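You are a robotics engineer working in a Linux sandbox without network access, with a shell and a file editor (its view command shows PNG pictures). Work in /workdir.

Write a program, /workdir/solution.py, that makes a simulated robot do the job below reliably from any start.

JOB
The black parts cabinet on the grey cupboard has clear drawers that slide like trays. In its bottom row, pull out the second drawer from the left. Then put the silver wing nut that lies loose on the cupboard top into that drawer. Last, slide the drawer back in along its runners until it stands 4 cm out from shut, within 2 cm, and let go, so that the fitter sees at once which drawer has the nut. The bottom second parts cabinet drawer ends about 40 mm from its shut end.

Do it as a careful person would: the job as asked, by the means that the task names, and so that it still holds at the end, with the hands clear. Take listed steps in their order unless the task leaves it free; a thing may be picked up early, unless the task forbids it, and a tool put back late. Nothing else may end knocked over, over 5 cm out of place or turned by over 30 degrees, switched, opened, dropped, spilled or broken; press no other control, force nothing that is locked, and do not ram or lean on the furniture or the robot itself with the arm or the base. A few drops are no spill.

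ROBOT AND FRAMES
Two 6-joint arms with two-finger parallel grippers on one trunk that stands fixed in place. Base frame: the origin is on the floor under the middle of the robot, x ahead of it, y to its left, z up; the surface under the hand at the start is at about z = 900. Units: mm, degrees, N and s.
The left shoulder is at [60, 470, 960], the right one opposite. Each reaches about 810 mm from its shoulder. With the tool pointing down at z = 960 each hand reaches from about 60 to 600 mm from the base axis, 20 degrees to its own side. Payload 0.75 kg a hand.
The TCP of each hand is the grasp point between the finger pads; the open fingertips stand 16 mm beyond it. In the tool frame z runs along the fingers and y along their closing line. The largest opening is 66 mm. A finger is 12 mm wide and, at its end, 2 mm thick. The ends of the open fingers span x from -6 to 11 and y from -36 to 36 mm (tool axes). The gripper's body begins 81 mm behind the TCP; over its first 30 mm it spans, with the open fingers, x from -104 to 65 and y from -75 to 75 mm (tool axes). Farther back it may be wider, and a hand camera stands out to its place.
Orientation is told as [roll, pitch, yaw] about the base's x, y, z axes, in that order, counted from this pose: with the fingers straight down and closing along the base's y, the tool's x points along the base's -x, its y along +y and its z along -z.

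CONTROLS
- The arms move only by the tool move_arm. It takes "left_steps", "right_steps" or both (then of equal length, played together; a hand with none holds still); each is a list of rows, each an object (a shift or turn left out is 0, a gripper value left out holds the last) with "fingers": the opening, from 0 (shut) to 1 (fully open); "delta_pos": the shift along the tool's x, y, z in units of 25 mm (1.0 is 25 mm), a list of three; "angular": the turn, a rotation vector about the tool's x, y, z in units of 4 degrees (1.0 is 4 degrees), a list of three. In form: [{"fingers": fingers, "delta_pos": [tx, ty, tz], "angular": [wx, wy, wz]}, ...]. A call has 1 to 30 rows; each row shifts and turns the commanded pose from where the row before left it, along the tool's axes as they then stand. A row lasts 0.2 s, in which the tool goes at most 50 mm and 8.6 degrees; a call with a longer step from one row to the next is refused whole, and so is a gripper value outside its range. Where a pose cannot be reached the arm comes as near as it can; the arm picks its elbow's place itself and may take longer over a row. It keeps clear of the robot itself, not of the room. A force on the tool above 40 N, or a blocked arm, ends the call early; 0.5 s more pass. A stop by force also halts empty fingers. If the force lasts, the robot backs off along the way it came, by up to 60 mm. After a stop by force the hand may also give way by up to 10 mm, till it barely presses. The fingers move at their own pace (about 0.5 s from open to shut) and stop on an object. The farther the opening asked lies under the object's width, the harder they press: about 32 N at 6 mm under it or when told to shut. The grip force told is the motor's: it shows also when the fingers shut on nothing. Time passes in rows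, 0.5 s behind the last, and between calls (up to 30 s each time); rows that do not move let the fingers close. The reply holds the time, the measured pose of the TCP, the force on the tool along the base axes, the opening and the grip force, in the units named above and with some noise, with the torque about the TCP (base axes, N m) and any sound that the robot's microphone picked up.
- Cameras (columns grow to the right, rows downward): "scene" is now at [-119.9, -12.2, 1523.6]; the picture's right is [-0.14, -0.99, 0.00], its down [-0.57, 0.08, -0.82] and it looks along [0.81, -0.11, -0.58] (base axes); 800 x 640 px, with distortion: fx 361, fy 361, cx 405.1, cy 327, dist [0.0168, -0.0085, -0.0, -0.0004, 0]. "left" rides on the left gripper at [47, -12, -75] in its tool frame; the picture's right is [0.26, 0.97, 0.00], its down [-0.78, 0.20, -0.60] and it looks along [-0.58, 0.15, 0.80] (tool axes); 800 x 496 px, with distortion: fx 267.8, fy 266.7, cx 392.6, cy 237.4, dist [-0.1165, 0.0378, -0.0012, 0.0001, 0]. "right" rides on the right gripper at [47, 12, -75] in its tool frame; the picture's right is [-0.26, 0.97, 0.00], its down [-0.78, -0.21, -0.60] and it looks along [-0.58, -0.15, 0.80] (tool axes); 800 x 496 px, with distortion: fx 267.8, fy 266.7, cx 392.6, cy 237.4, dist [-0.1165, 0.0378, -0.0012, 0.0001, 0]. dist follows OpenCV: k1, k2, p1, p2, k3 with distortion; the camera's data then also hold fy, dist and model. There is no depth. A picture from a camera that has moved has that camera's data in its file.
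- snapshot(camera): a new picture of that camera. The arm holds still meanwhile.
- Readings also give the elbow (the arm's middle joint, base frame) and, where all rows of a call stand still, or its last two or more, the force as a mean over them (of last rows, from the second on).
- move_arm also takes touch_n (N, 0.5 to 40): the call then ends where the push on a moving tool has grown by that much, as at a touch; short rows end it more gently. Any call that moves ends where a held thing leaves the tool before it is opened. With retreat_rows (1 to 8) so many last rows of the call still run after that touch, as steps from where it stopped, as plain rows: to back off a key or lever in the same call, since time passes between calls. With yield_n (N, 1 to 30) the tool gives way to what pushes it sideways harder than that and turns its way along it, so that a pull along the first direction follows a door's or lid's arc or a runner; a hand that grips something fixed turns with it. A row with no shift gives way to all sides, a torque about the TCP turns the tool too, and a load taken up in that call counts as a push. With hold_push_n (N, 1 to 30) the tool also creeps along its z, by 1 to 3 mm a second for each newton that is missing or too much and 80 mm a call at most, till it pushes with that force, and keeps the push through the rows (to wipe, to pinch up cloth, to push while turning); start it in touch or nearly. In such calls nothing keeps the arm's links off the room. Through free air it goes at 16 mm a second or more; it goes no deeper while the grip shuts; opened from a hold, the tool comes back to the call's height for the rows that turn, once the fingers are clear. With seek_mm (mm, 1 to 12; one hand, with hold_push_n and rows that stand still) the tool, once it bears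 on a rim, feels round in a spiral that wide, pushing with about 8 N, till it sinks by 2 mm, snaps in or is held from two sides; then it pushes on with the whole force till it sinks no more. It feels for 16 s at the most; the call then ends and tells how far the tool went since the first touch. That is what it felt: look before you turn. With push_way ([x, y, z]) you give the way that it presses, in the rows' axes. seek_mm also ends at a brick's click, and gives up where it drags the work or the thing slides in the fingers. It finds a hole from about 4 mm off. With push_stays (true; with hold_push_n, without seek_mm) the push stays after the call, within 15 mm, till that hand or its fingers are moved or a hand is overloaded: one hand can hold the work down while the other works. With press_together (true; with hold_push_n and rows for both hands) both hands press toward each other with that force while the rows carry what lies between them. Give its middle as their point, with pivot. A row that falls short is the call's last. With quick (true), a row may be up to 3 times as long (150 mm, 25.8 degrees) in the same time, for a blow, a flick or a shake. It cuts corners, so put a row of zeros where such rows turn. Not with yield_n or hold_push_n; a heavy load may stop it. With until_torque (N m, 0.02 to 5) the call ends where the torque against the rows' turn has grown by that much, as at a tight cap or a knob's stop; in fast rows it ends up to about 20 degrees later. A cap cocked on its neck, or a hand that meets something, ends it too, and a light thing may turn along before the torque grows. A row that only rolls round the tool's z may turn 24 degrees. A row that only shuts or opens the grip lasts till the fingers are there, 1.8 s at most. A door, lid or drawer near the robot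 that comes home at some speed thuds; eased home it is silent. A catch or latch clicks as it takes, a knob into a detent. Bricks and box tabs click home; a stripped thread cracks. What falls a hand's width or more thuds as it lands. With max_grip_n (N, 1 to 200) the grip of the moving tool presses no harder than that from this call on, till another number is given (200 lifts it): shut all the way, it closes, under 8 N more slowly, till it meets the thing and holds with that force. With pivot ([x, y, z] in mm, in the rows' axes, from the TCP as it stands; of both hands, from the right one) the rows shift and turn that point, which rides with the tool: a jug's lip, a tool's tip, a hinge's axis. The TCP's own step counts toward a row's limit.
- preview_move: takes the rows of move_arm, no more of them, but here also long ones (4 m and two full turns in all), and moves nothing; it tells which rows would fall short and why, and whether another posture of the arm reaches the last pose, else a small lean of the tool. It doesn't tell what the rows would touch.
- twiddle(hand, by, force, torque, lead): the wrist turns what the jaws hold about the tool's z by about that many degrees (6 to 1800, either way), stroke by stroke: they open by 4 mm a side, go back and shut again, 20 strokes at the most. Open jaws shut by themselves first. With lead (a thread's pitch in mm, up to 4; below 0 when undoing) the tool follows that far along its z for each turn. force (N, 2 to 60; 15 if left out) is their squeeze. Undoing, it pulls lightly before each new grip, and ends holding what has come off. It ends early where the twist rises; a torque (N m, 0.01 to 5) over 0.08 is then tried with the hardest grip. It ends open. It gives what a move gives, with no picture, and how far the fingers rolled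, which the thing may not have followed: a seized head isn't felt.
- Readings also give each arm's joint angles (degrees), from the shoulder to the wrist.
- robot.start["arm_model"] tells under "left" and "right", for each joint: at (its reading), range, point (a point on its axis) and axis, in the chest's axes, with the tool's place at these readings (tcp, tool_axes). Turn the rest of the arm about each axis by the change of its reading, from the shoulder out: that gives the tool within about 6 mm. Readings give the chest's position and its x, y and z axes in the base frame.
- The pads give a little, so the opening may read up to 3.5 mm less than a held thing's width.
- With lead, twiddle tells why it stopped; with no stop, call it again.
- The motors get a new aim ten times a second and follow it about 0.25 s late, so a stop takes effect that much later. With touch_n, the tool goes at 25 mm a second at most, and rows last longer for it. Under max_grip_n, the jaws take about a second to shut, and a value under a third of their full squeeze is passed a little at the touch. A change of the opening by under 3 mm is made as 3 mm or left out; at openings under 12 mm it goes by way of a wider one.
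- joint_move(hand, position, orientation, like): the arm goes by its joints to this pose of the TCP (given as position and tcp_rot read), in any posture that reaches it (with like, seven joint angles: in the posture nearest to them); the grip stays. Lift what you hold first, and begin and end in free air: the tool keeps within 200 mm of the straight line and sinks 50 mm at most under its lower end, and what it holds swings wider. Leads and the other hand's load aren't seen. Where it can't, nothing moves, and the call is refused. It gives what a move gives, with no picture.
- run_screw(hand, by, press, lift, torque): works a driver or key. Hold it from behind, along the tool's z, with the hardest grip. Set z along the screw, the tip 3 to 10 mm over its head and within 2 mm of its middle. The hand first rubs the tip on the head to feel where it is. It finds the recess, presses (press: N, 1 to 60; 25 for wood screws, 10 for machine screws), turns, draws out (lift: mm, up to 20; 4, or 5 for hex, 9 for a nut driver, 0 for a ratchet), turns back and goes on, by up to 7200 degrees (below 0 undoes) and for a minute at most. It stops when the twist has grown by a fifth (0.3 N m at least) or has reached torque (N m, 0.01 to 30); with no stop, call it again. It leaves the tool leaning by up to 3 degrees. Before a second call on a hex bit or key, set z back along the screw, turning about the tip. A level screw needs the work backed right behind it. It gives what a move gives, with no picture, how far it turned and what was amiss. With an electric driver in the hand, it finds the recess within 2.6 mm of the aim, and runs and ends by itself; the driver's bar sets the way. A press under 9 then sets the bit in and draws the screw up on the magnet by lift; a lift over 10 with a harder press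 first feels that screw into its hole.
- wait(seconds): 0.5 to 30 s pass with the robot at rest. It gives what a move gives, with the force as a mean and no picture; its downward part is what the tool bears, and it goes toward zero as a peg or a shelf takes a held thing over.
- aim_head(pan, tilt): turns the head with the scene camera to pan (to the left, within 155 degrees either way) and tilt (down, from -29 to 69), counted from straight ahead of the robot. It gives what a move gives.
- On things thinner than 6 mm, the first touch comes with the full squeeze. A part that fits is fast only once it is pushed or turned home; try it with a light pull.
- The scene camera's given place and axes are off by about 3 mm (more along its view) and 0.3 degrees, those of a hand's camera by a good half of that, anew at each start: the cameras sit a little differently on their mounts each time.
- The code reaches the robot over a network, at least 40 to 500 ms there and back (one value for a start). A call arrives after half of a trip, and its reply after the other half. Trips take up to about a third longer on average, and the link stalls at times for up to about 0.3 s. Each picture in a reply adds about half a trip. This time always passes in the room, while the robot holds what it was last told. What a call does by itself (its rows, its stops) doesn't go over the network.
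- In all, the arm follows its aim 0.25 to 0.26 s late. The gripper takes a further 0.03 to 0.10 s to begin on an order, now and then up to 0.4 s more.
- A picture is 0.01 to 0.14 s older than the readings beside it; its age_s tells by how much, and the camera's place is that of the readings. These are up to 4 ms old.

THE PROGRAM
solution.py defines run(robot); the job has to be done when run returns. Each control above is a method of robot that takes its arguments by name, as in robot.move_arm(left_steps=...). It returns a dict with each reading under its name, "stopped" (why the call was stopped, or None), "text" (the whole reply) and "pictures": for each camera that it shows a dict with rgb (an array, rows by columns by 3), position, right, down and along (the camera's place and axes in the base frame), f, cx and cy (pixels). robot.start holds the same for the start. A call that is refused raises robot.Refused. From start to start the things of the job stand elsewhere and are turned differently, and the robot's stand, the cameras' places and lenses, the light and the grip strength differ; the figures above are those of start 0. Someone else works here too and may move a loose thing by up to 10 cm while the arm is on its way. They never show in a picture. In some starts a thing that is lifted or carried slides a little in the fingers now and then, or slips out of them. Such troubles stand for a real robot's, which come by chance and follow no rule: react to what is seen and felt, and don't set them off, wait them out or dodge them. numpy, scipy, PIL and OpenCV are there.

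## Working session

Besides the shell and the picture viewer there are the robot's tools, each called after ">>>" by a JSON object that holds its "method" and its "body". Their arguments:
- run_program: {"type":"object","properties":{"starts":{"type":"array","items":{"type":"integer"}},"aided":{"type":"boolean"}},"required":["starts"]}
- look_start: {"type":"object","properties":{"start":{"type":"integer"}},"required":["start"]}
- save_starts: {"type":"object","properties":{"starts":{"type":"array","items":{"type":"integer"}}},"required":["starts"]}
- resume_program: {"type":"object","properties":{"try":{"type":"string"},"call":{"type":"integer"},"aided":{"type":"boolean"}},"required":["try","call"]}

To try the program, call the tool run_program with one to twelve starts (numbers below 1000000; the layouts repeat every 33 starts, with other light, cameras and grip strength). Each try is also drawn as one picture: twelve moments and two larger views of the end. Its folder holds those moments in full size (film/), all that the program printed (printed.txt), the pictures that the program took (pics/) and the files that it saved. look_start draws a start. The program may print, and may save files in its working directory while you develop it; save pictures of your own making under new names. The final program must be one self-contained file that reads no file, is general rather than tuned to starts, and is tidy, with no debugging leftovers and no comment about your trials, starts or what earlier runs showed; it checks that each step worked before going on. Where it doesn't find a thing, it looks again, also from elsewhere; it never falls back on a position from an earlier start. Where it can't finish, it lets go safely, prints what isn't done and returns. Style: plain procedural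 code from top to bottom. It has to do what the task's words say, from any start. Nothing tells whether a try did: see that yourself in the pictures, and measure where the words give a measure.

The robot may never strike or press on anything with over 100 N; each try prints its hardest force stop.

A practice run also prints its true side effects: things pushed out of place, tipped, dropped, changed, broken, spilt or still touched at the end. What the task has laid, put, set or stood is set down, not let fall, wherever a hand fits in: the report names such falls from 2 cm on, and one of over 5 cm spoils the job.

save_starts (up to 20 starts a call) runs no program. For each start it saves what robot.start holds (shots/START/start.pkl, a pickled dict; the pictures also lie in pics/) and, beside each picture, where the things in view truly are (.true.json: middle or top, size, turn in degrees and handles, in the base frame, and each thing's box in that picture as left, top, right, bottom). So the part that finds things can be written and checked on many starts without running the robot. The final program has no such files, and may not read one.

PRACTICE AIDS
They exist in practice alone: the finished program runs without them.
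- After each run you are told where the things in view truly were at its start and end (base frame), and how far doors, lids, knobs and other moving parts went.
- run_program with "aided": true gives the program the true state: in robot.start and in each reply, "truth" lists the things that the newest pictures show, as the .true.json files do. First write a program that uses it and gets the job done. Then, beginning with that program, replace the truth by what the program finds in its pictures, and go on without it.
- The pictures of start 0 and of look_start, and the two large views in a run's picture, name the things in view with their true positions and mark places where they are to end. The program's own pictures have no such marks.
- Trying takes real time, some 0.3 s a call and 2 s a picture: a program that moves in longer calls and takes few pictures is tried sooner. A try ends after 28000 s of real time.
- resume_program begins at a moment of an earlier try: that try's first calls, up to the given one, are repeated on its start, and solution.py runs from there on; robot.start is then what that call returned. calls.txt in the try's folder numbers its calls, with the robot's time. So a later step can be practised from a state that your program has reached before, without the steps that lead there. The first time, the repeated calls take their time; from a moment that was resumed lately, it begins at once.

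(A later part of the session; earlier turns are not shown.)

>>> {"method": "run_program", "body": {"starts": [304,321,314,317,298,300,302,307,310,312,324,327]}}

```text
start 304: the program ran to its end; ended at 176 s after 120 calls; force stops 0; side effects: none; picture: runs/023_start304/film.png
truly, at the start (base frame, mm): bottom second parts cabinet drawer middle [688.0, 68.0, 929.0], slid to 0.0 (shut 0.0, open 125.0); wing nut middle [509.0, -87.0, 910.0], turned -168.0 degrees; bottom second parts cabinet drawer inside top [690.0, 68.0, 912.0], turned -90.0 degrees; washer middle [664.0, -126.0, 1132.0], turned -70.0 degrees; top right parts cabinet drawer middle [688.0, -126.0, 1148.0], slid to 0.0 (shut 0.0, open 125.0); top third parts cabinet drawer middle [688.0, -29.0, 1148.0], slid to 0.0 (shut 0.0, open 125.0); washer middle [665.0, 162.0, 1132.0], turned -76.0 degrees; nut middle [665.0, 72.0, 1135.0], turned -74.0 degrees; measuring jug middle [544.0, -350.0, 972.0], turned -70.0 degrees; second right parts cabinet drawer middle [688.0, -126.0, 1075.0], slid to 0.0 (shut 0.0, open 125.0); second third parts cabinet drawer middle [688.0, -29.0, 1075.0], slid to 0.0 (shut 0.0, open 125.0); nut middle [665.0, 169.0, 1062.0], turned -57.0 degrees; washer middle [709.0, -123.0, 1132.0], turned -60.0 degrees; top second parts cabinet drawer middle [688.0, 68.0, 1148.0], slid to 0.0 (shut 0.0, open 125.0); top left parts cabinet drawer middle [688.0, 165.0, 1148.0], slid to 0.0 (shut 0.0, open 125.0); third right parts cabinet drawer middle [688.0, -126.0, 1002.0], slid to 0.0 (shut 0.0, open 125.0)
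truly, at the end (base frame, mm): bottom second parts cabinet drawer middle [646.0, 68.0, 929.0], slid to 41.4 (shut 0.0, open 125.0); wing nut middle [642.0, 62.0, 921.0], turned 178.0 degrees; bottom second parts cabinet drawer inside top [648.0, 68.0, 912.0], turned -90.0 degrees; safety goggles middle [518.0, 530.0, 997.0], turned -100.0 degrees; measuring jug middle [544.0, -350.0, 972.0], turned -70.0 degrees; top tool cabinet drawer middle [469.0, 700.0, 872.0], slid to 0.0 (shut 0.0, open 375.0)
truly, parts that move: bottom second parts cabinet drawer slides from 0 (shut) to 125 (open) mm: 0 at the start, 0 to 124.8 on the way, 41.4 at the end; top right parts cabinet drawer slides from 0 (shut) to 125 (open) mm: 0 at the start, 0 to 0 on the way, 0 at the end; top third parts cabinet drawer slides from 0 (shut) to 125 (open) mm: 0 at the start, 0 to 0 on the way, 0 at the end; second right parts cabinet drawer slides from 0 (shut) to 125 (open) mm: 0 at the start, 0 to 0 on the way, 0 at the end; second third parts cabinet drawer slides from 0 (shut) to 125 (open) mm: 0 at the start, 0 to 0 on the way, 0 at the end; top second parts cabinet drawer slides from 0 (shut) to 125 (open) mm: 0 at the start, 0 to 0 on the way, 0 at the end; top left parts cabinet drawer slides from 0 (shut) to 125 (open) mm: 0 at the start, 0 to 0 on the way, 0 at the end; third right parts cabinet drawer slides from 0 (shut) to 125 (open) mm: 0 at the start, 0 to 0 on the way, 0 at the end
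Done: the wing nut is in the drawer, which stands 41 mm out.

start 321: the program ran to its end; ended at 299 s after 126 calls; force stops 0; side effects: none; picture: runs/023_start321/film.png
truly, at the start (base frame, mm): bottom second parts cabinet drawer middle [638.0, 19.0, 929.0], slid to 0.0 (shut 0.0, open 125.0); wing nut middle [419.0, -40.0, 910.0], turned 107.0 degrees; washer middle [614.0, 112.0, 1132.0], turned -76.0 degrees; nut middle [614.0, 22.0, 1135.0], turned -74.0 degrees; nut middle [614.0, 119.0, 1062.0], turned -57.0 degrees; washer middle [615.0, -176.0, 1132.0], turned -70.0 degrees; top left parts cabinet drawer middle [638.0, 116.0, 1148.0], slid to 0.0 (shut 0.0, open 125.0); second left parts cabinet drawer middle [638.0, 116.0, 1075.0], slid to 0.0 (shut 0.0, open 125.0); top second parts cabinet drawer middle [638.0, 19.0, 1148.0], slid to 0.0 (shut 0.0, open 125.0); top right parts cabinet drawer middle [638.0, -175.0, 1148.0], slid to 0.0 (shut 0.0, open 125.0); top third parts cabinet drawer middle [638.0, -78.0, 1148.0], slid to 0.0 (shut 0.0, open 125.0); second second parts cabinet drawer middle [638.0, 19.0, 1075.0], slid to 0.0 (shut 0.0, open 125.0); washer middle [659.0, 117.0, 1132.0], turned -64.0 degrees; second right parts cabinet drawer middle [638.0, -175.0, 1075.0], slid to 0.0 (shut 0.0, open 125.0); second third parts cabinet drawer middle [638.0, -78.0, 1075.0], slid to 0.0 (shut 0.0, open 125.0); nut middle [659.0, 19.0, 1135.0], turned -55.0 degrees
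truly, at the end (base frame, mm): bottom second parts cabinet drawer middle [514.0, 19.0, 929.0], slid to 124.3 (shut 0.0, open 125.0); wing nut middle [382.0, 162.0, 910.0], turned 163.0 degrees; bottom second parts cabinet drawer inside top [515.0, 19.0, 912.0], turned -90.0 degrees; safety goggles middle [468.0, 480.0, 997.0], turned -100.0 degrees; measuring jug middle [495.0, -400.0, 972.0], turned -70.0 degrees; top tool cabinet drawer middle [419.0, 650.0, 872.0], slid to 0.0 (shut 0.0, open 375.0); torch middle [468.0, 800.0, 982.0], turned -70.0 degrees
truly, parts that move: bottom second parts cabinet drawer slides from 0 (shut) to 125 (open) mm: 0 at the start, 0 to 124.8 on the way, 124.3 at the end; top left parts cabinet drawer slides from 0 (shut) to 125 (open) mm: 0 at the start, 0 to 0 on the way, 0 at the end; second left parts cabinet drawer slides from 0 (shut) to 125 (open) mm: 0 at the start, 0 to 0 on the way, 0 at the end; top second parts cabinet drawer slides from 0 (shut) to 125 (open) mm: 0 at the start, 0 to 0 on the way, 0 at the end; top right parts cabinet drawer slides from 0 (shut) to 125 (open) mm: 0 at the start, 0 to 0 on the way, 0 at the end; top third parts cabinet drawer slides from 0 (shut) to 125 (open) mm: 0 at the start, 0 to 0 on the way, 0 at the end; second second parts cabinet drawer slides from 0 (shut) to 125 (open) mm: 0 at the start, 0 to 0 on the way, 0 at the end; second right parts cabinet drawer slides from 0 (shut) to 125 (open) mm: 0 at the start, 0 to 0 on the way, 0 at the end
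Not done: laying the wing nut in the drawer and leaving the drawer 40 mm out (the wing nut was not found).

start 314: the program ran to its end; ended at 136 s after 87 calls; force stops 0; side effects: none; picture: runs/023_start314/film.png
truly, at the start (base frame, mm): bottom second parts cabinet drawer middle [788.0, 169.0, 929.0], slid to 0.0 (shut 0.0, open 125.0); wing nut middle [500.0, 50.0, 910.0], turned -117.0 degrees; measuring jug middle [594.0, -250.0, 972.0], turned -70.0 degrees
truly, at the end (base frame, mm): bottom second parts cabinet drawer middle [746.0, 169.0, 929.0], slid to 41.7 (shut 0.0, open 125.0); wing nut middle [749.0, 161.0, 921.0], turned -5.0 degrees; bottom second parts cabinet drawer inside top [748.0, 169.0, 912.0], turned -90.0 degrees; safety goggles middle [618.0, 630.0, 997.0], turned -100.0 degrees; measuring jug middle [594.0, -250.0, 972.0], turned -70.0 degrees
truly, parts that move: bottom second parts cabinet drawer slides from 0 (shut) to 125 (open) mm: 0 at the start, 0 to 124.8 on the way, 41.7 at the end; second left parts cabinet drawer slides from 0 (shut) to 125 (open) mm: 0 at the start, 0 to 0 on the way, 0 at the end; second second parts cabinet drawer slides from 0 (shut) to 125 (open) mm: 0 at the start, 0 to 0 on the way, 0 at the end; third left parts cabinet drawer slides from 0 (shut) to 125 (open) mm: 0 at the start, 0 to 0 on the way, 0 at the end; third second parts cabinet drawer slides from 0 (shut) to 125 (open) mm: 0 at the start, 0 to 0 on the way, 0 at the end; top left parts cabinet drawer slides from 0 (shut) to 125 (open) mm: 0 at the start, 0 to 0 on the way, 0 at the end; top second parts cabinet drawer slides from 0 (shut) to 125 (open) mm: 0 at the start, 0 to 0 on the way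, 0 at the end; bottom left parts cabinet drawer slides from 0 (shut) to 125 (open) mm: 0 at the start, 0 to 0 on the way, 0 at the end
Done: the wing nut is in the drawer, which stands 41 mm out.

start 317: the program ran to its end; ended at 124 s after 83 calls; force stops 0; side effects: none; picture: runs/023_start317/film.png
truly, at the start (base frame, mm): bottom second parts cabinet drawer middle [638.0, -382.0, 929.0], slid to 0.0 (shut 0.0, open 125.0); wing nut middle [373.0, -485.0, 910.0], turned 160.0 degrees; torch middle [468.0, 400.0, 982.0], turned -70.0 degrees; nut middle [614.0, -378.0, 1135.0], turned -74.0 degrees; top third parts cabinet drawer middle [638.0, -478.0, 1148.0], slid to 0.0 (shut 0.0, open 125.0); top second parts cabinet drawer middle [638.0, -382.0, 1148.0], slid to 0.0 (shut 0.0, open 125.0); washer middle [614.0, -288.0, 1132.0], turned -76.0 degrees; washer middle [615.0, -576.0, 1132.0], turned -70.0 degrees; second third parts cabinet drawer middle [638.0, -478.0, 1075.0], slid to 0.0 (shut 0.0, open 125.0); second second parts cabinet drawer middle [638.0, -382.0, 1075.0], slid to 0.0 (shut 0.0, open 125.0); nut middle [659.0, -381.0, 1135.0], turned -55.0 degrees; nut middle [614.0, -281.0, 1062.0], turned -57.0 degrees; top right parts cabinet drawer middle [638.0, -575.0, 1148.0], slid to 0.0 (shut 0.0, open 125.0); top left parts cabinet drawer middle [638.0, -284.0, 1148.0], slid to 0.0 (shut 0.0, open 125.0); third third parts cabinet drawer middle [638.0, -478.0, 1002.0], slid to 0.0 (shut 0.0, open 125.0); third second parts cabinet drawer middle [638.0, -382.0, 1002.0], slid to 0.0 (shut 0.0, open 125.0)
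truly, at the end (base frame, mm): bottom second parts cabinet drawer middle [598.0, -382.0, 929.0], slid to 39.5 (shut 0.0, open 125.0); wing nut middle [603.0, -400.0, 918.0], turned -140.0 degrees; bottom second parts cabinet drawer inside top [600.0, -382.0, 912.0], turned -90.0 degrees; torch middle [468.0, 400.0, 982.0], turned -70.0 degrees; nut middle [614.0, -378.0, 1135.0], turned -74.0 degrees; washer middle [615.0, -576.0, 1132.0], turned -70.0 degrees; top third parts cabinet drawer middle [638.0, -478.0, 1148.0], slid to 0.0 (shut 0.0, open 125.0); second third parts cabinet drawer middle [638.0, -478.0, 1075.0], slid to 0.0 (shut 0.0, open 125.0); top second parts cabinet drawer middle [638.0, -382.0, 1148.0], slid to 0.0 (shut 0.0, open 125.0); top right parts cabinet drawer middle [638.0, -575.0, 1148.0], slid to 0.0 (shut 0.0, open 125.0); top tool cabinet drawer middle [419.0, 250.0, 872.0], slid to 0.0 (shut 0.0, open 375.0); second second parts cabinet drawer middle [638.0, -382.0, 1075.0], slid to 0.0 (shut 0.0, open 125.0); second right parts cabinet drawer middle [638.0, -575.0, 1075.0], slid to 0.0 (shut 0.0, open 125.0); washer middle [614.0, -288.0, 1132.0], turned -76.0 degrees; nut middle [659.0, -381.0, 1135.0], turned -55.0 degrees; washer middle [660.0, -573.0, 1132.0], turned -60.0 degrees
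truly, parts that move: bottom second parts cabinet drawer slides from 0 (shut) to 125 (open) mm: 0 at the start, 0 to 124.6 on the way, 39.5 at the end; top third parts cabinet drawer slides from 0 (shut) to 125 (open) mm: 0 at the start, 0 to 0 on the way, 0 at the end; top second parts cabinet drawer slides from 0 (shut) to 125 (open) mm: 0 at the start, 0 to 0 on the way, 0 at the end; second third parts cabinet drawer slides from 0 (shut) to 125 (open) mm: 0 at the start, 0 to 0 on the way, 0 at the end; second second parts cabinet drawer slides from 0 (shut) to 125 (open) mm: 0 at the start, 0 to 0 on the way, 0 at the end; top right parts cabinet drawer slides from 0 (shut) to 125 (open) mm: 0 at the start, 0 to 0 on the way, 0 at the end; top left parts cabinet drawer slides from 0 (shut) to 125 (open) mm: 0 at the start, 0 to 0 on the way, 0 at the end; third third parts cabinet drawer slides from 0 (shut) to 125 (open) mm: 0 at the start, 0 to 0 on the way, 0 at the end
Done: the wing nut is in the drawer, which stands 40 mm out.

start 298: the program ran to its end; ended at 155 s after 86 calls; force stops 0; side effects: none; picture: runs/023_start298/film.png
truly, at the start (base frame, mm): bottom second parts cabinet drawer middle [638.0, 68.0, 929.0], slid to 0.0 (shut 0.0, open 125.0); wing nut middle [389.0, 6.0, 910.0], turned 107.0 degrees; measuring jug middle [356.0, -350.0, 972.0], turned -70.0 degrees; washer middle [615.0, 162.0, 1132.0], turned -76.0 degrees; nut middle [615.0, 169.0, 1062.0], turned -57.0 degrees; washer middle [614.0, -126.0, 1132.0], turned -70.0 degrees; nut middle [615.0, 72.0, 1135.0], turned -74.0 degrees; top left parts cabinet drawer middle [638.0, 165.0, 1148.0], slid to 0.0 (shut 0.0, open 125.0); second left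 parts cabinet drawer middle [638.0, 165.0, 1075.0], slid to 0.0 (shut 0.0, open 125.0); top right parts cabinet drawer middle [638.0, -126.0, 1148.0], slid to 0.0 (shut 0.0, open 125.0); top second parts cabinet drawer middle [638.0, 68.0, 1148.0], slid to 0.0 (shut 0.0, open 125.0); washer middle [660.0, 166.0, 1132.0], turned -64.0 degrees; top third parts cabinet drawer middle [638.0, -29.0, 1148.0], slid to 0.0 (shut 0.0, open 125.0); second right parts cabinet drawer middle [638.0, -126.0, 1075.0], slid to 0.0 (shut 0.0, open 125.0); second second parts cabinet drawer middle [638.0, 68.0, 1075.0], slid to 0.0 (shut 0.0, open 125.0); third left parts cabinet drawer middle [638.0, 165.0, 1002.0], slid to 0.0 (shut 0.0, open 125.0)
truly, at the end (base frame, mm): bottom second parts cabinet drawer middle [598.0, 68.0, 929.0], slid to 39.8 (shut 0.0, open 125.0); wing nut middle [602.0, 67.0, 921.0], turned 179.0 degrees; bottom second parts cabinet drawer inside top [600.0, 68.0, 912.0], turned -90.0 degrees; safety goggles middle [468.0, 530.0, 997.0], turned -100.0 degrees; measuring jug middle [356.0, -350.0, 972.0], turned -70.0 degrees; top tool cabinet drawer middle [419.0, 700.0, 872.0], slid to 0.0 (shut 0.0, open 375.0)
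truly, parts that move: bottom second parts cabinet drawer slides from 0 (shut) to 125 (open) mm: 0 at the start, 0 to 124.8 on the way, 39.8 at the end; top left parts cabinet drawer slides from 0 (shut) to 125 (open) mm: 0 at the start, 0 to 0 on the way, 0 at the end; second left parts cabinet drawer slides from 0 (shut) to 125 (open) mm: 0 at the start, 0 to 0 on the way, 0 at the end; top right parts cabinet drawer slides from 0 (shut) to 125 (open) mm: 0 at the start, 0 to 0 on the way, 0 at the end; top second parts cabinet drawer slides from 0 (shut) to 125 (open) mm: 0 at the start, 0 to 0 on the way, 0 at the end; top third parts cabinet drawer slides from 0 (shut) to 125 (open) mm: 0 at the start, 0 to 0 on the way, 0 at the end; second right parts cabinet drawer slides from 0 (shut) to 125 (open) mm: 0 at the start, 0 to 0 on the way, 0 at the end; second second parts cabinet drawer slides from 0 (shut) to 125 (open) mm: 0 at the start, 0 to 0 on the way, 0 at the end
Done: the wing nut is in the drawer, which stands 40 mm out.

start 300: the program ran to its end; ended at 178 s after 127 calls; force stops 0; side effects: none; picture: runs/023_start300/film.png
truly, at the start (base frame, mm): bottom second parts cabinet drawer middle [638.0, 18.0, 929.0], slid to 0.0 (shut 0.0, open 125.0); wing nut middle [409.0, -130.0, 910.0], turned 155.0 degrees; washer middle [615.0, 112.0, 1132.0], turned -76.0 degrees; nut middle [615.0, 22.0, 1135.0], turned -74.0 degrees; nut middle [615.0, 119.0, 1062.0], turned -57.0 degrees; top left parts cabinet drawer middle [638.0, 115.0, 1148.0], slid to 0.0 (shut 0.0, open 125.0); washer middle [614.0, -176.0, 1132.0], turned -70.0 degrees; second left parts cabinet drawer middle [638.0, 115.0, 1075.0], slid to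 0.0 (shut 0.0, open 125.0); top second parts cabinet drawer middle [638.0, 18.0, 1148.0], slid to 0.0 (shut 0.0, open 125.0); second second parts cabinet drawer middle [638.0, 18.0, 1075.0], slid to 0.0 (shut 0.0, open 125.0); washer middle [660.0, 116.0, 1132.0], turned -64.0 degrees; top right parts cabinet drawer middle [638.0, -176.0, 1148.0], slid to 0.0 (shut 0.0, open 125.0); top third parts cabinet drawer middle [638.0, -79.0, 1148.0], slid to 0.0 (shut 0.0, open 125.0); third left parts cabinet drawer middle [638.0, 115.0, 1002.0], slid to 0.0 (shut 0.0, open 125.0); nut middle [660.0, 19.0, 1135.0], turned -55.0 degrees; second right parts cabinet drawer middle [638.0, -176.0, 1075.0], slid to 0.0 (shut 0.0, open 125.0)
truly, at the end (base frame, mm): bottom second parts cabinet drawer middle [600.0, 18.0, 929.0], slid to 38.2 (shut 0.0, open 125.0); wing nut middle [598.0, 11.0, 921.0], turned 178.0 degrees; bottom second parts cabinet drawer inside top [601.0, 18.0, 912.0], turned -90.0 degrees; safety goggles middle [468.0, 480.0, 997.0], turned -100.0 degrees; measuring jug middle [530.0, -400.0, 972.0], turned -70.0 degrees; top tool cabinet drawer middle [419.0, 650.0, 872.0], slid to 0.0 (shut 0.0, open 375.0); torch middle [468.0, 800.0, 982.0], turned -70.0 degrees
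truly, parts that move: bottom second parts cabinet drawer slides from 0 (shut) to 125 (open) mm: 0 at the start, 0 to 124.8 on the way, 38.2 at the end; top left parts cabinet drawer slides from 0 (shut) to 125 (open) mm: 0 at the start, 0 to 0 on the way, 0 at the end; second left parts cabinet drawer slides from 0 (shut) to 125 (open) mm: 0 at the start, 0 to 0 on the way, 0 at the end; top second parts cabinet drawer slides from 0 (shut) to 125 (open) mm: 0 at the start, 0 to 0 on the way, 0 at the end; second second parts cabinet drawer slides from 0 (shut) to 125 (open) mm: 0 at the start, 0 to 0 on the way, 0 at the end; top right parts cabinet drawer slides from 0 (shut) to 125 (open) mm: 0 at the start, 0 to 0 on the way, 0 at the end; top third parts cabinet drawer slides from 0 (shut) to 125 (open) mm: 0 at the start, 0 to 0 on the way, 0 at the end; third left parts cabinet drawer slides from 0 (shut) to 125 (open) mm: 0 at the start, 0 to 0 on the way, 0 at the end
Done: the wing nut is in the drawer, which stands 39 mm out.

start 302: the program ran to its end; ended at 170 s after 108 calls; force stops 0; side effects: none; picture: runs/023_start302/film.png
truly, at the start (base frame, mm): bottom second parts cabinet drawer middle [638.0, -82.0, 929.0], slid to 0.0 (shut 0.0, open 125.0); wing nut middle [459.0, -145.0, 910.0], turned 62.0 degrees; bottom second parts cabinet drawer inside top [639.0, -82.0, 912.0], turned -90.0 degrees; safety goggles middle [468.0, 380.0, 997.0], turned -100.0 degrees; top tool cabinet drawer middle [419.0, 550.0, 872.0], slid to 0.0 (shut 0.0, open 375.0); washer middle [614.0, -276.0, 1132.0], turned -70.0 degrees; torch middle [468.0, 700.0, 982.0], turned -70.0 degrees; nut middle [614.0, -78.0, 1135.0], turned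 -74.0 degrees; top third parts cabinet drawer middle [638.0, -179.0, 1148.0], slid to 0.0 (shut 0.0, open 125.0); second third parts cabinet drawer middle [638.0, -179.0, 1075.0], slid to 0.0 (shut 0.0, open 125.0); top right parts cabinet drawer middle [638.0, -276.0, 1148.0], slid to 0.0 (shut 0.0, open 125.0); top second parts cabinet drawer middle [638.0, -82.0, 1148.0], slid to 0.0 (shut 0.0, open 125.0); second right parts cabinet drawer middle [638.0, -276.0, 1075.0], slid to 0.0 (shut 0.0, open 125.0); second second parts cabinet drawer middle [638.0, -82.0, 1075.0], slid to 0.0 (shut 0.0, open 125.0); washer middle [659.0, -273.0, 1132.0], turned -60.0 degrees; third third parts cabinet drawer middle [638.0, -179.0, 1002.0], slid to 0.0 (shut 0.0, open 125.0)
truly, at the end (base frame, mm): bottom second parts cabinet drawer middle [604.0, -82.0, 929.0], slid to 34.2 (shut 0.0, open 125.0); wing nut middle [601.0, -85.0, 921.0], turned 0.0 degrees; bottom second parts cabinet drawer inside top [605.0, -82.0, 912.0], turned -90.0 degrees; safety goggles middle [468.0, 380.0, 997.0], turned -100.0 degrees; measuring jug middle [514.0, -500.0, 972.0], turned -70.0 degrees; top tool cabinet drawer middle [419.0, 550.0, 872.0], slid to 0.0 (shut 0.0, open 375.0); torch middle [468.0, 700.0, 982.0], turned -70.0 degrees; washer middle [614.0, -276.0, 1132.0], turned -70.0 degrees; top right parts cabinet drawer middle [638.0, -276.0, 1148.0], slid to 0.0 (shut 0.0, open 125.0); second right parts cabinet drawer middle [638.0, -276.0, 1075.0], slid to 0.0 (shut 0.0, open 125.0); second tool cabinet drawer middle [419.0, 550.0, 779.0], slid to 0.0 (shut 0.0, open 375.0); washer middle [659.0, -273.0, 1132.0], turned -60.0 degrees; flat screwdriver middle [628.0, 600.0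, 975.0], turned -85.0 degrees; third right parts cabinet drawer middle [638.0, -276.0, 1002.0], slid to 0.0 (shut 0.0, open 125.0)
truly, parts that move: bottom second parts cabinet drawer slides from 0 (shut) to 125 (open) mm: 0 at the start, 0 to 120.6 on the way, 34.2 at the end; top tool cabinet drawer slides from 0 (shut) to 375 (open) mm: 0 at the start, 0 to 0 on the way, 0 at the end; top third parts cabinet drawer slides from 0 (shut) to 125 (open) mm: 0 at the start, 0 to 0 on the way, 0 at the end; second third parts cabinet drawer slides from 0 (shut) to 125 (open) mm: 0 at the start, 0 to 0 on the way, 0 at the end; top right parts cabinet drawer slides from 0 (shut) to 125 (open) mm: 0 at the start, 0 to 0 on the way, 0 at the end; top second parts cabinet drawer slides from 0 (shut) to 125 (open) mm: 0 at the start, 0 to 0 on the way, 0 at the end; second right parts cabinet drawer slides from 0 (shut) to 125 (open) mm: 0 at the start, 0 to 0 on the way, 0 at the end; second second parts cabinet drawer slides from 0 (shut) to 125 (open) mm: 0 at the start, 0 to 0 on the way, 0 at the end
Done: the wing nut is in the drawer, which stands 40 mm out.

start 307: the program ran to its end; ended at 133 s after 72 calls; force stops 0; side effects: none; picture: runs/023_start307/film.png
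truly, at the start (base frame, mm): bottom second parts cabinet drawer middle [638.0, -32.0, 929.0], slid to 0.0 (shut 0.0, open 125.0); wing nut middle [466.0, -135.0, 910.0], turned -120.0 degrees; bottom second parts cabinet drawer inside top [640.0, -32.0, 912.0], turned -90.0 degrees; measuring jug middle [403.0, -399.0, 972.0], turned -70.0 degrees; washer middle [615.0, -226.0, 1132.0], turned -70.0 degrees; top third parts cabinet drawer middle [638.0, -128.0, 1148.0], slid to 0.0 (shut 0.0, open 125.0); top right parts cabinet drawer middle [638.0, -225.0, 1148.0], slid to 0.0 (shut 0.0, open 125.0); nut middle [614.0, -28.0, 1135.0], turned -74.0 degrees; second third parts cabinet drawer middle [638.0, -128.0, 1075.0], slid to 0.0 (shut 0.0, open 125.0); second right parts cabinet drawer middle [638.0, -225.0, 1075.0], slid to 0.0 (shut 0.0, open 125.0); washer middle [614.0, 62.0, 1132.0], turned -76.0 degrees; washer middle [660.0, -223.0, 1132.0], turned -60.0 degrees; nut middle [614.0, 69.0, 1062.0], turned -57.0 degrees; top second parts cabinet drawer middle [638.0, -32.0, 1148.0], slid to 0.0 (shut 0.0, open 125.0); third third parts cabinet drawer middle [638.0, -128.0, 1002.0], slid to 0.0 (shut 0.0, open 125.0); top left parts cabinet drawer middle [638.0, 66.0, 1148.0], slid to 0.0 (shut 0.0, open 125.0)
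truly, at the end (base frame, mm): bottom second parts cabinet drawer middle [597.0, -32.0, 929.0], slid to 40.8 (shut 0.0, open 125.0); wing nut middle [599.0, -27.0, 921.0], turned 179.0 degrees; bottom second parts cabinet drawer inside top [599.0, -32.0, 912.0], turned -90.0 degrees; safety goggles middle [468.0, 430.0, 997.0], turned -100.0 degrees; measuring jug middle [403.0, -399.0, 972.0], turned -70.0 degrees; top tool cabinet drawer middle [419.0, 600.0, 872.0], slid to 0.0 (shut 0.0, open 375.0); torch middle [468.0, 750.0, 982.0], turned -70.0 degrees; washer middle [615.0, -226.0, 1132.0], turned -70.0 degrees; second tool cabinet drawer middle [419.0, 600.0, 779.0], slid to 0.0 (shut 0.0, open 375.0)
truly, parts that move: bottom second parts cabinet drawer slides from 0 (shut) to 125 (open) mm: 0 at the start, 0 to 124.8 on the way, 40.8 at the end; top third parts cabinet drawer slides from 0 (shut) to 125 (open) mm: 0 at the start, 0 to 0 on the way, 0 at the end; top right parts cabinet drawer slides from 0 (shut) to 125 (open) mm: 0 at the start, 0 to 0 on the way, 0 at the end; second third parts cabinet drawer slides from 0 (shut) to 125 (open) mm: 0 at the start, 0 to 0 on the way, 0 at the end; second right parts cabinet drawer slides from 0 (shut) to 125 (open) mm: 0 at the start, 0 to 0 on the way, 0 at the end; top second parts cabinet drawer slides from 0 (shut) to 125 (open) mm: 0 at the start, 0 to 0 on the way, 0 at the end; third third parts cabinet drawer slides from 0 (shut) to 125 (open) mm: 0 at the start, 0 to 0 on the way, 0 at the end; top left parts cabinet drawer slides from 0 (shut) to 125 (open) mm: 0 at the start, 0 to 0 on the way, 0 at the end
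Done: the wing nut is in the drawer, which stands 40 mm out.

start 310: the program ran to its end; ended at 192 s after 117 calls; force stops 0; side effects: none; picture: runs/023_start310/film.png
truly, at the start (base frame, mm): bottom second parts cabinet drawer middle [638.0, 18.0, 929.0], slid to 0.0 (shut 0.0, open 125.0); wing nut middle [412.0, -118.0, 910.0], turned 44.0 degrees; bottom second parts cabinet drawer inside top [640.0, 18.0, 912.0], turned -90.0 degrees; measuring jug middle [403.0, -367.0, 972.0], turned -70.0 degrees; washer middle [614.0, -176.0, 1132.0], turned -70.0 degrees; washer middle [615.0, 112.0, 1132.0], turned -76.0 degrees; nut middle [615.0, 119.0, 1062.0], turned -57.0 degrees; nut middle [615.0, 22.0, 1135.0], turned -74.0 degrees; top third parts cabinet drawer middle [638.0, -79.0, 1148.0], slid to 0.0 (shut 0.0, open 125.0); top right parts cabinet drawer middle [638.0, -176.0, 1148.0], slid to 0.0 (shut 0.0, open 125.0); top left parts cabinet drawer middle [638.0, 115.0, 1148.0], slid to 0.0 (shut 0.0, open 125.0); second third parts cabinet drawer middle [638.0, -79.0, 1075.0], slid to 0.0 (shut 0.0, open 125.0); second right parts cabinet drawer middle [638.0, -176.0, 1075.0], slid to 0.0 (shut 0.0, open 125.0); second left parts cabinet drawer middle [638.0, 115.0, 1075.0], slid to 0.0 (shut 0.0, open 125.0); top second parts cabinet drawer middle [638.0, 18.0, 1148.0], slid to 0.0 (shut 0.0, open 125.0); washer middle [659.0, -173.0, 1132.0], turned -60.0 degrees
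truly, at the end (base frame, mm): bottom second parts cabinet drawer middle [599.0, 18.0, 929.0], slid to 38.8 (shut 0.0, open 125.0); wing nut middle [596.0, 8.0, 921.0], turned -5.0 degrees; bottom second parts cabinet drawer inside top [601.0, 18.0, 912.0], turned -90.0 degrees; safety goggles middle [468.0, 480.0, 997.0], turned -100.0 degrees; measuring jug middle [403.0, -367.0, 972.0], turned -70.0 degrees; top tool cabinet drawer middle [419.0, 650.0, 872.0], slid to 0.0 (shut 0.0, open 375.0); torch middle [468.0, 800.0, 982.0], turned -70.0 degrees
truly, parts that move: bottom second parts cabinet drawer slides from 0 (shut) to 125 (open) mm: 0 at the start, 0 to 124.8 on the way, 38.8 at the end; top third parts cabinet drawer slides from 0 (shut) to 125 (open) mm: 0 at the start, 0 to 0 on the way, 0 at the end; top right parts cabinet drawer slides from 0 (shut) to 125 (open) mm: 0 at the start, 0 to 0 on the way, 0 at the end; top left parts cabinet drawer slides from 0 (shut) to 125 (open) mm: 0 at the start, 0 to 0 on the way, 0 at the end; second third parts cabinet drawer slides from 0 (shut) to 125 (open) mm: 0 at the start, 0 to 0 on the way, 0 at the end; second right parts cabinet drawer slides from 0 (shut) to 125 (open) mm: 0 at the start, 0 to 0 on the way, 0 at the end; second left parts cabinet drawer slides from 0 (shut) to 125 (open) mm: 0 at the start, 0 to 0 on the way, 0 at the end; top second parts cabinet drawer slides from 0 (shut) to 125 (open) mm: 0 at the start, 0 to 0 on the way, 0 at the end
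Done: the wing nut is in the drawer, which stands 40 mm out.

start 312: the program ran to its end; ended at 120 s after 75 calls; force stops 0; side effects: none; picture: runs/023_start312/film.png
truly, at the start (base frame, mm): bottom second parts cabinet drawer middle [638.0, 68.0, 929.0], slid to 0.0 (shut 0.0, open 125.0); wing nut middle [394.0, 6.0, 910.0], turned 100.0 degrees; measuring jug middle [469.0, -350.0, 972.0], turned -70.0 degrees; washer middle [614.0, 162.0, 1132.0], turned -76.0 degrees; nut middle [614.0, 72.0, 1135.0], turned -74.0 degrees; nut middle [614.0, 169.0, 1062.0], turned -57.0 degrees; top left parts cabinet drawer middle [638.0, 166.0, 1148.0], slid to 0.0 (shut 0.0, open 125.0); top second parts cabinet drawer middle [638.0, 68.0, 1148.0], slid to 0.0 (shut 0.0, open 125.0); second left parts cabinet drawer middle [638.0, 166.0, 1075.0], slid to 0.0 (shut 0.0, open 125.0); second second parts cabinet drawer middle [638.0, 68.0, 1075.0], slid to 0.0 (shut 0.0, open 125.0); washer middle [659.0, 167.0, 1132.0], turned -64.0 degrees; nut middle [659.0, 69.0, 1135.0], turned -55.0 degrees; third left parts cabinet drawer middle [638.0, 166.0, 1002.0], slid to 0.0 (shut 0.0, open 125.0); nut middle [660.0, 166.0, 1062.0], turned -25.0 degrees; top third parts cabinet drawer middle [638.0, -29.0, 1148.0], slid to 0.0 (shut 0.0, open 125.0); third second parts cabinet drawer middle [638.0, 68.0, 1002.0], slid to 0.0 (shut 0.0, open 125.0)
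truly, at the end (base frame, mm): bottom second parts cabinet drawer middle [599.0, 68.0, 929.0], slid to 39.2 (shut 0.0, open 125.0); wing nut middle [596.0, 76.0, 921.0], turned -177.0 degrees; bottom second parts cabinet drawer inside top [600.0, 68.0, 912.0], turned -90.0 degrees; safety goggles middle [468.0, 530.0, 997.0], turned -100.0 degrees; measuring jug middle [469.0, -350.0, 972.0], turned -70.0 degrees; top tool cabinet drawer middle [419.0, 700.0, 872.0], slid to 0.0 (shut 0.0, open 375.0)
truly, parts that move: bottom second parts cabinet drawer slides from 0 (shut) to 125 (open) mm: 0 at the start, 0 to 124.1 on the way, 39.2 at the end; top left parts cabinet drawer slides from 0 (shut) to 125 (open) mm: 0 at the start, 0 to 0 on the way, 0 at the end; top second parts cabinet drawer slides from 0 (shut) to 125 (open) mm: 0 at the start, 0 to 0 on the way, 0 at the end; second left parts cabinet drawer slides from 0 (shut) to 125 (open) mm: 0 at the start, 0 to 0 on the way, 0 at the end; second second parts cabinet drawer slides from 0 (shut) to 125 (open) mm: 0 at the start, 0 to 0 on the way, 0 at the end; third left parts cabinet drawer slides from 0 (shut) to 125 (open) mm: 0 at the start, 0 to 0 on the way, 0 at the end; top third parts cabinet drawer slides from 0 (shut) to 125 (open) mm: 0 at the start, 0 to 0 on the way, 0 at the end; third second parts cabinet drawer slides from 0 (shut) to 125 (open) mm: 0 at the start, 0 to 0 on the way, 0 at the end
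Done: the wing nut is in the drawer, which stands 39 mm out.

start 324: the program ran to its end; ended at 196 s after 123 calls; force stops 0; side effects: none; picture: runs/023_start324/film.png
truly, at the start (base frame, mm): bottom second parts cabinet drawer middle [638.0, -32.0, 929.0], slid to 0.0 (shut 0.0, open 125.0); wing nut middle [475.0, -117.0, 910.0], turned 131.0 degrees; bottom second parts cabinet drawer inside top [640.0, -32.0, 912.0], turned -90.0 degrees; washer middle [614.0, 62.0, 1132.0], turned -76.0 degrees; nut middle [614.0, 69.0, 1062.0], turned -57.0 degrees; nut middle [614.0, -28.0, 1135.0], turned -74.0 degrees; top left parts cabinet drawer middle [638.0, 66.0, 1148.0], slid to 0.0 (shut 0.0, open 125.0); second left parts cabinet drawer middle [638.0, 66.0, 1075.0], slid to 0.0 (shut 0.0, open 125.0); washer middle [615.0, -226.0, 1132.0], turned -70.0 degrees; top third parts cabinet drawer middle [638.0, -128.0, 1148.0], slid to 0.0 (shut 0.0, open 125.0); measuring jug middle [403.0, -413.0, 972.0], turned -70.0 degrees; top second parts cabinet drawer middle [638.0, -32.0, 1148.0], slid to 0.0 (shut 0.0, open 125.0); washer middle [659.0, 67.0, 1132.0], turned -64.0 degrees; second third parts cabinet drawer middle [638.0, -128.0, 1075.0], slid to 0.0 (shut 0.0, open 125.0); second second parts cabinet drawer middle [638.0, -32.0, 1075.0], slid to 0.0 (shut 0.0, open 125.0); third left parts cabinet drawer middle [638.0, 66.0, 1002.0], slid to 0.0 (shut 0.0, open 125.0)
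truly, at the end (base frame, mm): bottom second parts cabinet drawer middle [597.0, -32.0, 929.0], slid to 41.1 (shut 0.0, open 125.0); wing nut middle [602.0, -24.0, 921.0], turned 180.0 degrees; bottom second parts cabinet drawer inside top [598.0, -32.0, 912.0], turned -90.0 degrees; measuring jug middle [403.0, -413.0, 972.0], turned -70.0 degrees; safety goggles middle [468.0, 430.0, 997.0], turned -100.0 degrees; top tool cabinet drawer middle [419.0, 600.0, 872.0], slid to 0.0 (shut 0.0, open 375.0); torch middle [468.0, 750.0, 982.0], turned -70.0 degrees; second tool cabinet drawer middle [419.0, 600.0, 779.0], slid to 0.0 (shut 0.0, open 375.0); top right parts cabinet drawer middle [638.0, -225.0, 1148.0], slid to 0.0 (shut 0.0, open 125.0)
truly, parts that move: bottom second parts cabinet drawer slides from 0 (shut) to 125 (open) mm: 0 at the start, 0 to 124.8 on the way, 41.1 at the end; top left parts cabinet drawer slides from 0 (shut) to 125 (open) mm: 0 at the start, 0 to 0 on the way, 0 at the end; second left parts cabinet drawer slides from 0 (shut) to 125 (open) mm: 0 at the start, 0 to 0 on the way, 0 at the end; top third parts cabinet drawer slides from 0 (shut) to 125 (open) mm: 0 at the start, 0 to 0 on the way, 0 at the end; top second parts cabinet drawer slides from 0 (shut) to 125 (open) mm: 0 at the start, 0 to 0 on the way, 0 at the end; second third parts cabinet drawer slides from 0 (shut) to 125 (open) mm: 0 at the start, 0 to 0 on the way, 0 at the end; second second parts cabinet drawer slides from 0 (shut) to 125 (open) mm: 0 at the start, 0 to 0 on the way, 0 at the end; third left parts cabinet drawer slides from 0 (shut) to 125 (open) mm: 0 at the start, 0 to 0 on the way, 0 at the end
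Done: the wing nut is in the drawer, which stands 41 mm out.

start 327: the program ran to its end; ended at 170 s after 81 calls; force stops 0; side effects: none; picture: runs/023_start327/film.png
truly, at the start (base frame, mm): bottom second parts cabinet drawer middle [638.0, -82.0, 929.0], slid to 0.0 (shut 0.0, open 125.0); wing nut middle [464.0, -175.0, 910.0], turned 174.0 degrees; bottom second parts cabinet drawer inside top [639.0, -82.0, 912.0], turned -90.0 degrees; safety goggles middle [468.0, 380.0, 997.0], turned -100.0 degrees; top tool cabinet drawer middle [419.0, 550.0, 872.0], slid to 0.0 (shut 0.0, open 375.0); washer middle [614.0, -276.0, 1132.0], turned -70.0 degrees; torch middle [468.0, 700.0, 982.0], turned -70.0 degrees; nut middle [614.0, -78.0, 1135.0], turned -74.0 degrees; top third parts cabinet drawer middle [638.0, -179.0, 1148.0], slid to 0.0 (shut 0.0, open 125.0); top right parts cabinet drawer middle [638.0, -276.0, 1148.0], slid to 0.0 (shut 0.0, open 125.0); second third parts cabinet drawer middle [638.0, -179.0, 1075.0], slid to 0.0 (shut 0.0, open 125.0); second right parts cabinet drawer middle [638.0, -276.0, 1075.0], slid to 0.0 (shut 0.0, open 125.0); top second parts cabinet drawer middle [638.0, -82.0, 1148.0], slid to 0.0 (shut 0.0, open 125.0); second second parts cabinet drawer middle [638.0, -82.0, 1075.0], slid to 0.0 (shut 0.0, open 125.0); washer middle [659.0, -273.0, 1132.0], turned -60.0 degrees; third third parts cabinet drawer middle [638.0, -179.0, 1002.0], slid to 0.0 (shut 0.0, open 125.0)
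truly, at the end (base frame, mm): bottom second parts cabinet drawer middle [605.0, -82.0, 929.0], slid to 33.2 (shut 0.0, open 125.0); wing nut middle [604.0, -76.0, 921.0], turned -178.0 degrees; bottom second parts cabinet drawer inside top [606.0, -82.0, 912.0], turned -90.0 degrees; safety goggles middle [468.0, 380.0, 997.0], turned -100.0 degrees; measuring jug middle [522.0, -500.0, 972.0], turned -70.0 degrees; top tool cabinet drawer middle [419.0, 550.0, 872.0], slid to 0.0 (shut 0.0, open 375.0); torch middle [468.0, 700.0, 982.0], turned -70.0 degrees; top right parts cabinet drawer middle [638.0, -276.0, 1148.0], slid to 0.0 (shut 0.0, open 125.0); second right parts cabinet drawer middle [638.0, -276.0, 1075.0], slid to 0.0 (shut 0.0, open 125.0); second tool cabinet drawer middle [419.0, 550.0, 779.0], slid to 0.0 (shut 0.0, open 375.0); flat screwdriver middle [628.0, 600.0, 975.0], turned -85.0 degrees
truly, parts that move: bottom second parts cabinet drawer slides from 0 (shut) to 125 (open) mm: 0 at the start, 0 to 121.5 on the way, 33.2 at the end; top tool cabinet drawer slides from 0 (shut) to 375 (open) mm: 0 at the start, 0 to 0 on the way, 0 at the end; top third parts cabinet drawer slides from 0 (shut) to 125 (open) mm: 0 at the start, 0 to 0 on the way, 0 at the end; top right parts cabinet drawer slides from 0 (shut) to 125 (open) mm: 0 at the start, 0 to 0 on the way, 0 at the end; second third parts cabinet drawer slides from 0 (shut) to 125 (open) mm: 0 at the start, 0 to 0 on the way, 0 at the end; second right parts cabinet drawer slides from 0 (shut) to 125 (open) mm: 0 at the start, 0 to 0 on the way, 0 at the end; top second parts cabinet drawer slides from 0 (shut) to 125 (open) mm: 0 at the start, 0 to 0 on the way, 0 at the end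; second second parts cabinet drawer slides from 0 (shut) to 125 (open) mm: 0 at the start, 0 to 0 on the way, 0 at the end
Done: the wing nut is in the drawer, which stands 39 mm out.
```

View /workdir/runs/023_start321/film.png

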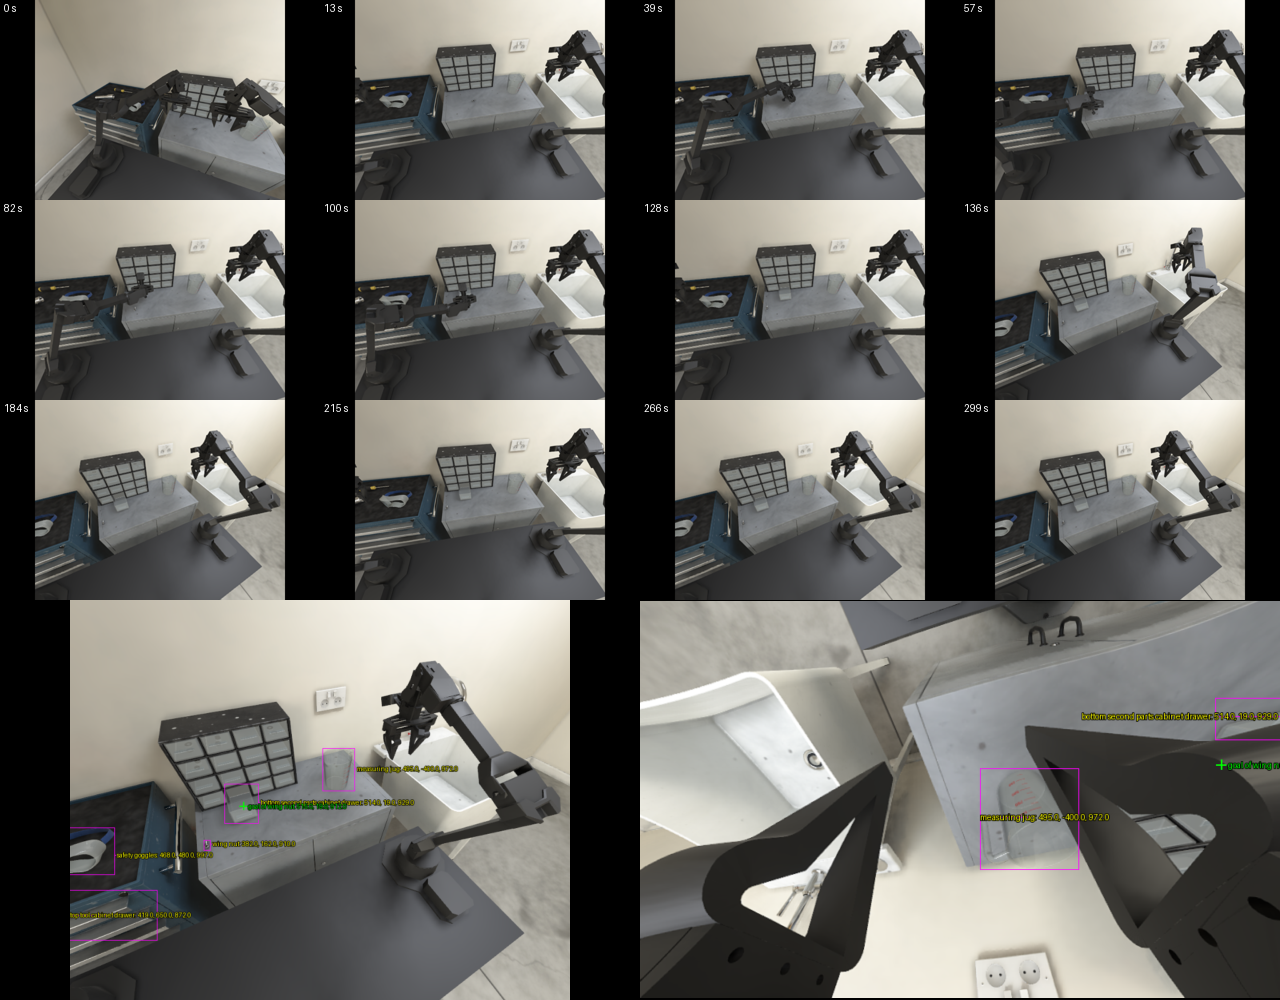

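```bash
cd /workdir && ls runs/023_start321 runs/023_start321/pics; cut -c1-110 runs/023_start321/calls.txt | tail -75; cat rp.py; cat hv.py | head -60
```

```text
runs/023_start321:
calls.txt
film
film.png
pics
printed.txt
solution.py

runs/023_start321/pics:
000_left.json
000_left.png
000_right.json
000_right.png
000_scene.json
000_scene.png
005_scene.json
005_scene.png
007_scene.json
007_scene.png
010_left.json
010_left.png
012_left.json
012_left.png
015_left.json
015_left.png
025_left.json
025_left.png
037_left.json
037_left.png
052_scene.json
052_scene.png
056_left.json
056_left.png
058_left.json
058_left.png
065_left.json
065_left.png
067_left.json
067_left.png
074_scene.json
074_scene.png
077_left.json
077_left.png
081_scene.json
081_scene.png
086_scene.json
086_scene.png
091_left.json
091_left.png
093_left.json
093_left.png
096_left.json
096_left.png
100_right.json
100_right.png
102_right.json
102_right.png
104_right.json
104_right.png
108_left.json
108_left.png
110_left.json
110_left.png
114_right.json
114_right.png
116_right.json
116_right.png
120_scene.json
120_scene.png
124_scene.json
124_scene.png
129_left.json
129_left.png
131_left.json
131_left.png
133_left.json
133_left.png
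137_right.json
137_right.png
139_right.json
139_right.png
143_left.json
143_left.png
145_left.json
145_left.png
149_right.json
149_right.png
151_right.json
151_right.png
52 95.1 s snapshot
53 96.8 s move_arm
54 97.1 s snapshot
55 100.4 s move_arm
56 102.0 s move_arm
57 109.0 s move_arm
58 110.2 s aim_head
59 110.6 s snapshot
60 120.1 s move_arm
61 120.4 s snapshot
62 126.2 s move_arm
63 127.5 s aim_head
64 127.9 s snapshot
65 131.3 s move_arm
66 134.1 s move_arm
67 135.6 s aim_head
68 135.9 s snapshot
69 140.2 s move_arm
70 147.2 s move_arm
71 148.4 s move_arm
72 148.7 s snapshot
73 153.2 s move_arm
74 153.5 s snapshot
75 156.8 s move_arm
76 157.2 s snapshot
77 164.3 s move_arm
78 169.3 s move_arm
79 169.6 s snapshot
80 172.2 s move_arm
81 172.5 s snapshot
82 176.5 s move_arm
83 176.9 s snapshot
84 183.6 s move_arm
85 188.2 s move_arm
86 188.5 s snapshot
87 192.4 s move_arm
88 192.7 s snapshot
89 199.6 s move_arm
90 203.2 s move_arm
91 203.5 s snapshot
92 208.2 s move_arm
93 208.6 s snapshot
94 212.9 s move_arm
95 214.3 s aim_head
96 214.7 s snapshot
97 217.9 s move_arm
98 220.7 s move_arm
99 222.2 s aim_head
100 222.4 s snapshot
101 226.4 s move_arm
102 233.3 s move_arm
103 234.5 s move_arm
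104 234.8 s snapshot
105 239.1 s move_arm
106 239.3 s snapshot
107 242.4 s move_arm
108 242.7 s snapshot
109 249.9 s move_arm
110 255.1 s move_arm
111 255.3 s snapshot
112 259.3 s move_arm
113 259.7 s snapshot
114 266.4 s move_arm
115 271.0 s move_arm
116 271.3 s snapshot
117 275.2 s move_arm
118 275.5 s snapshot
119 281.7 s move_arm
120 285.4 s move_arm
121 285.7 s snapshot
122 291.0 s move_arm
123 291.3 s snapshot
124 293.6 s move_arm
125 295.0 s move_arm
126 298.5 s move_arm
import json, sys, cv2, numpy as np, glob, os
from core import *
import core
np.set_printoptions(precision=1, suppress=True, linewidth=200)
class R:
    def __init__(s, p): s.p = p
    def snapshot(s, camera):
        j = json.load(open(s.p[:-4] + '.json')); j['rgb'] = cv2.imread(s.p)[..., ::-1].copy()
        return {'pictures': {camera: j}}
def view(job, p):
    job['robot'] = R(p); return take_view(job, 'scene')
def site(run):
    ps = sorted(glob.glob(f'runs/{run}/pics/*_scene.png'))[1:]
    job = dict(origin=np.zeros(3), axes=np.eye(3), out=0.0)
    for k, p in enumerate(ps):
        f = locate_cabinet(view(job, p))
        if f is not None: break
    job['origin'], job['axes'] = f[:3], turn('z', f[3])
    return job, ps[k + 1:]
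if __name__ == '__main__':
    job, ps = site(sys.argv[1]); print(job['origin'])
    m = core.match_nut
    def mm(v, near):
        r = m(v, near); print('    cand', near, round(r['score'], 2), r.get('place'), r.get('yaw')); return r
    core.match_nut = mm
    for k, p in enumerate(ps[:5]):
        job['out'] = 125 * (k > 0)
        v = hide_furniture(job, view(job, p)); n = core.spot_nut(v, TOP_LOW, TOP_HIGH, 0.7); print(p, n)
import pickle, glob, cv2, numpy as np, re
from multiprocessing import Pool
import core
from core import *
src = open('core.py').read(); old = {}
exec(src.replace('min(1.0, contrast / 0.75)', '1.0'), old)
def do(run):
    out = []
    for k, (tag, v, j) in enumerate(pickle.load(open(run + '/log.pkl', 'rb'))):
        if tag == 'scene' or not j.get('truth'): continue
        tn = [np.array(a['centre']) - j['origin'] for a in j['truth'] if a['name'] == 'wing nut']
        if not tn or tn[0][2] > 26: continue
        tn = tn[0]; floor = 12.0 if tn[2] > 14 and abs(tn[1]) < 44 and tn[0] > -j['out'] else 0.0
        if tn[0] > 0 or length(v['place'] - tn) > 260: continue
        v = dict(v, grey=cv2.cvtColor(np.asarray(v['rgb'], np.uint8), cv2.COLOR_RGB2GRAY).astype(np.float32), shown=v['shown'].astype(np.float32))
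        a = old['spot_nut'](v, tn[:2] - 25, tn[:2] + 25, 0.45, floor); b = spot_nut(v, tn[:2] - 25, tn[:2] + 25, 0.3, floor)
        if a: out.append((run[5:], k, floor, round(float(a['score']), 2), round(float(b['score']), 2) if b else 0, round(float(length(a['place'] - b['place'])), 1) if b else None))
    return out
if __name__ == '__main__':
    with Pool(2) as p: res = sum(p.map(do, [r[:-8] for r in sorted(glob.glob('runs/01[1-3]*/log.pkl'))], 1), [])
    print(len(res), 'views;', sum(r[2] > 0 for r in res), 'in drawer'); print([r for r in res if r[3] != r[4]])
    print('drawer scores', sorted(r[4] for r in res if r[2] > 0))
```

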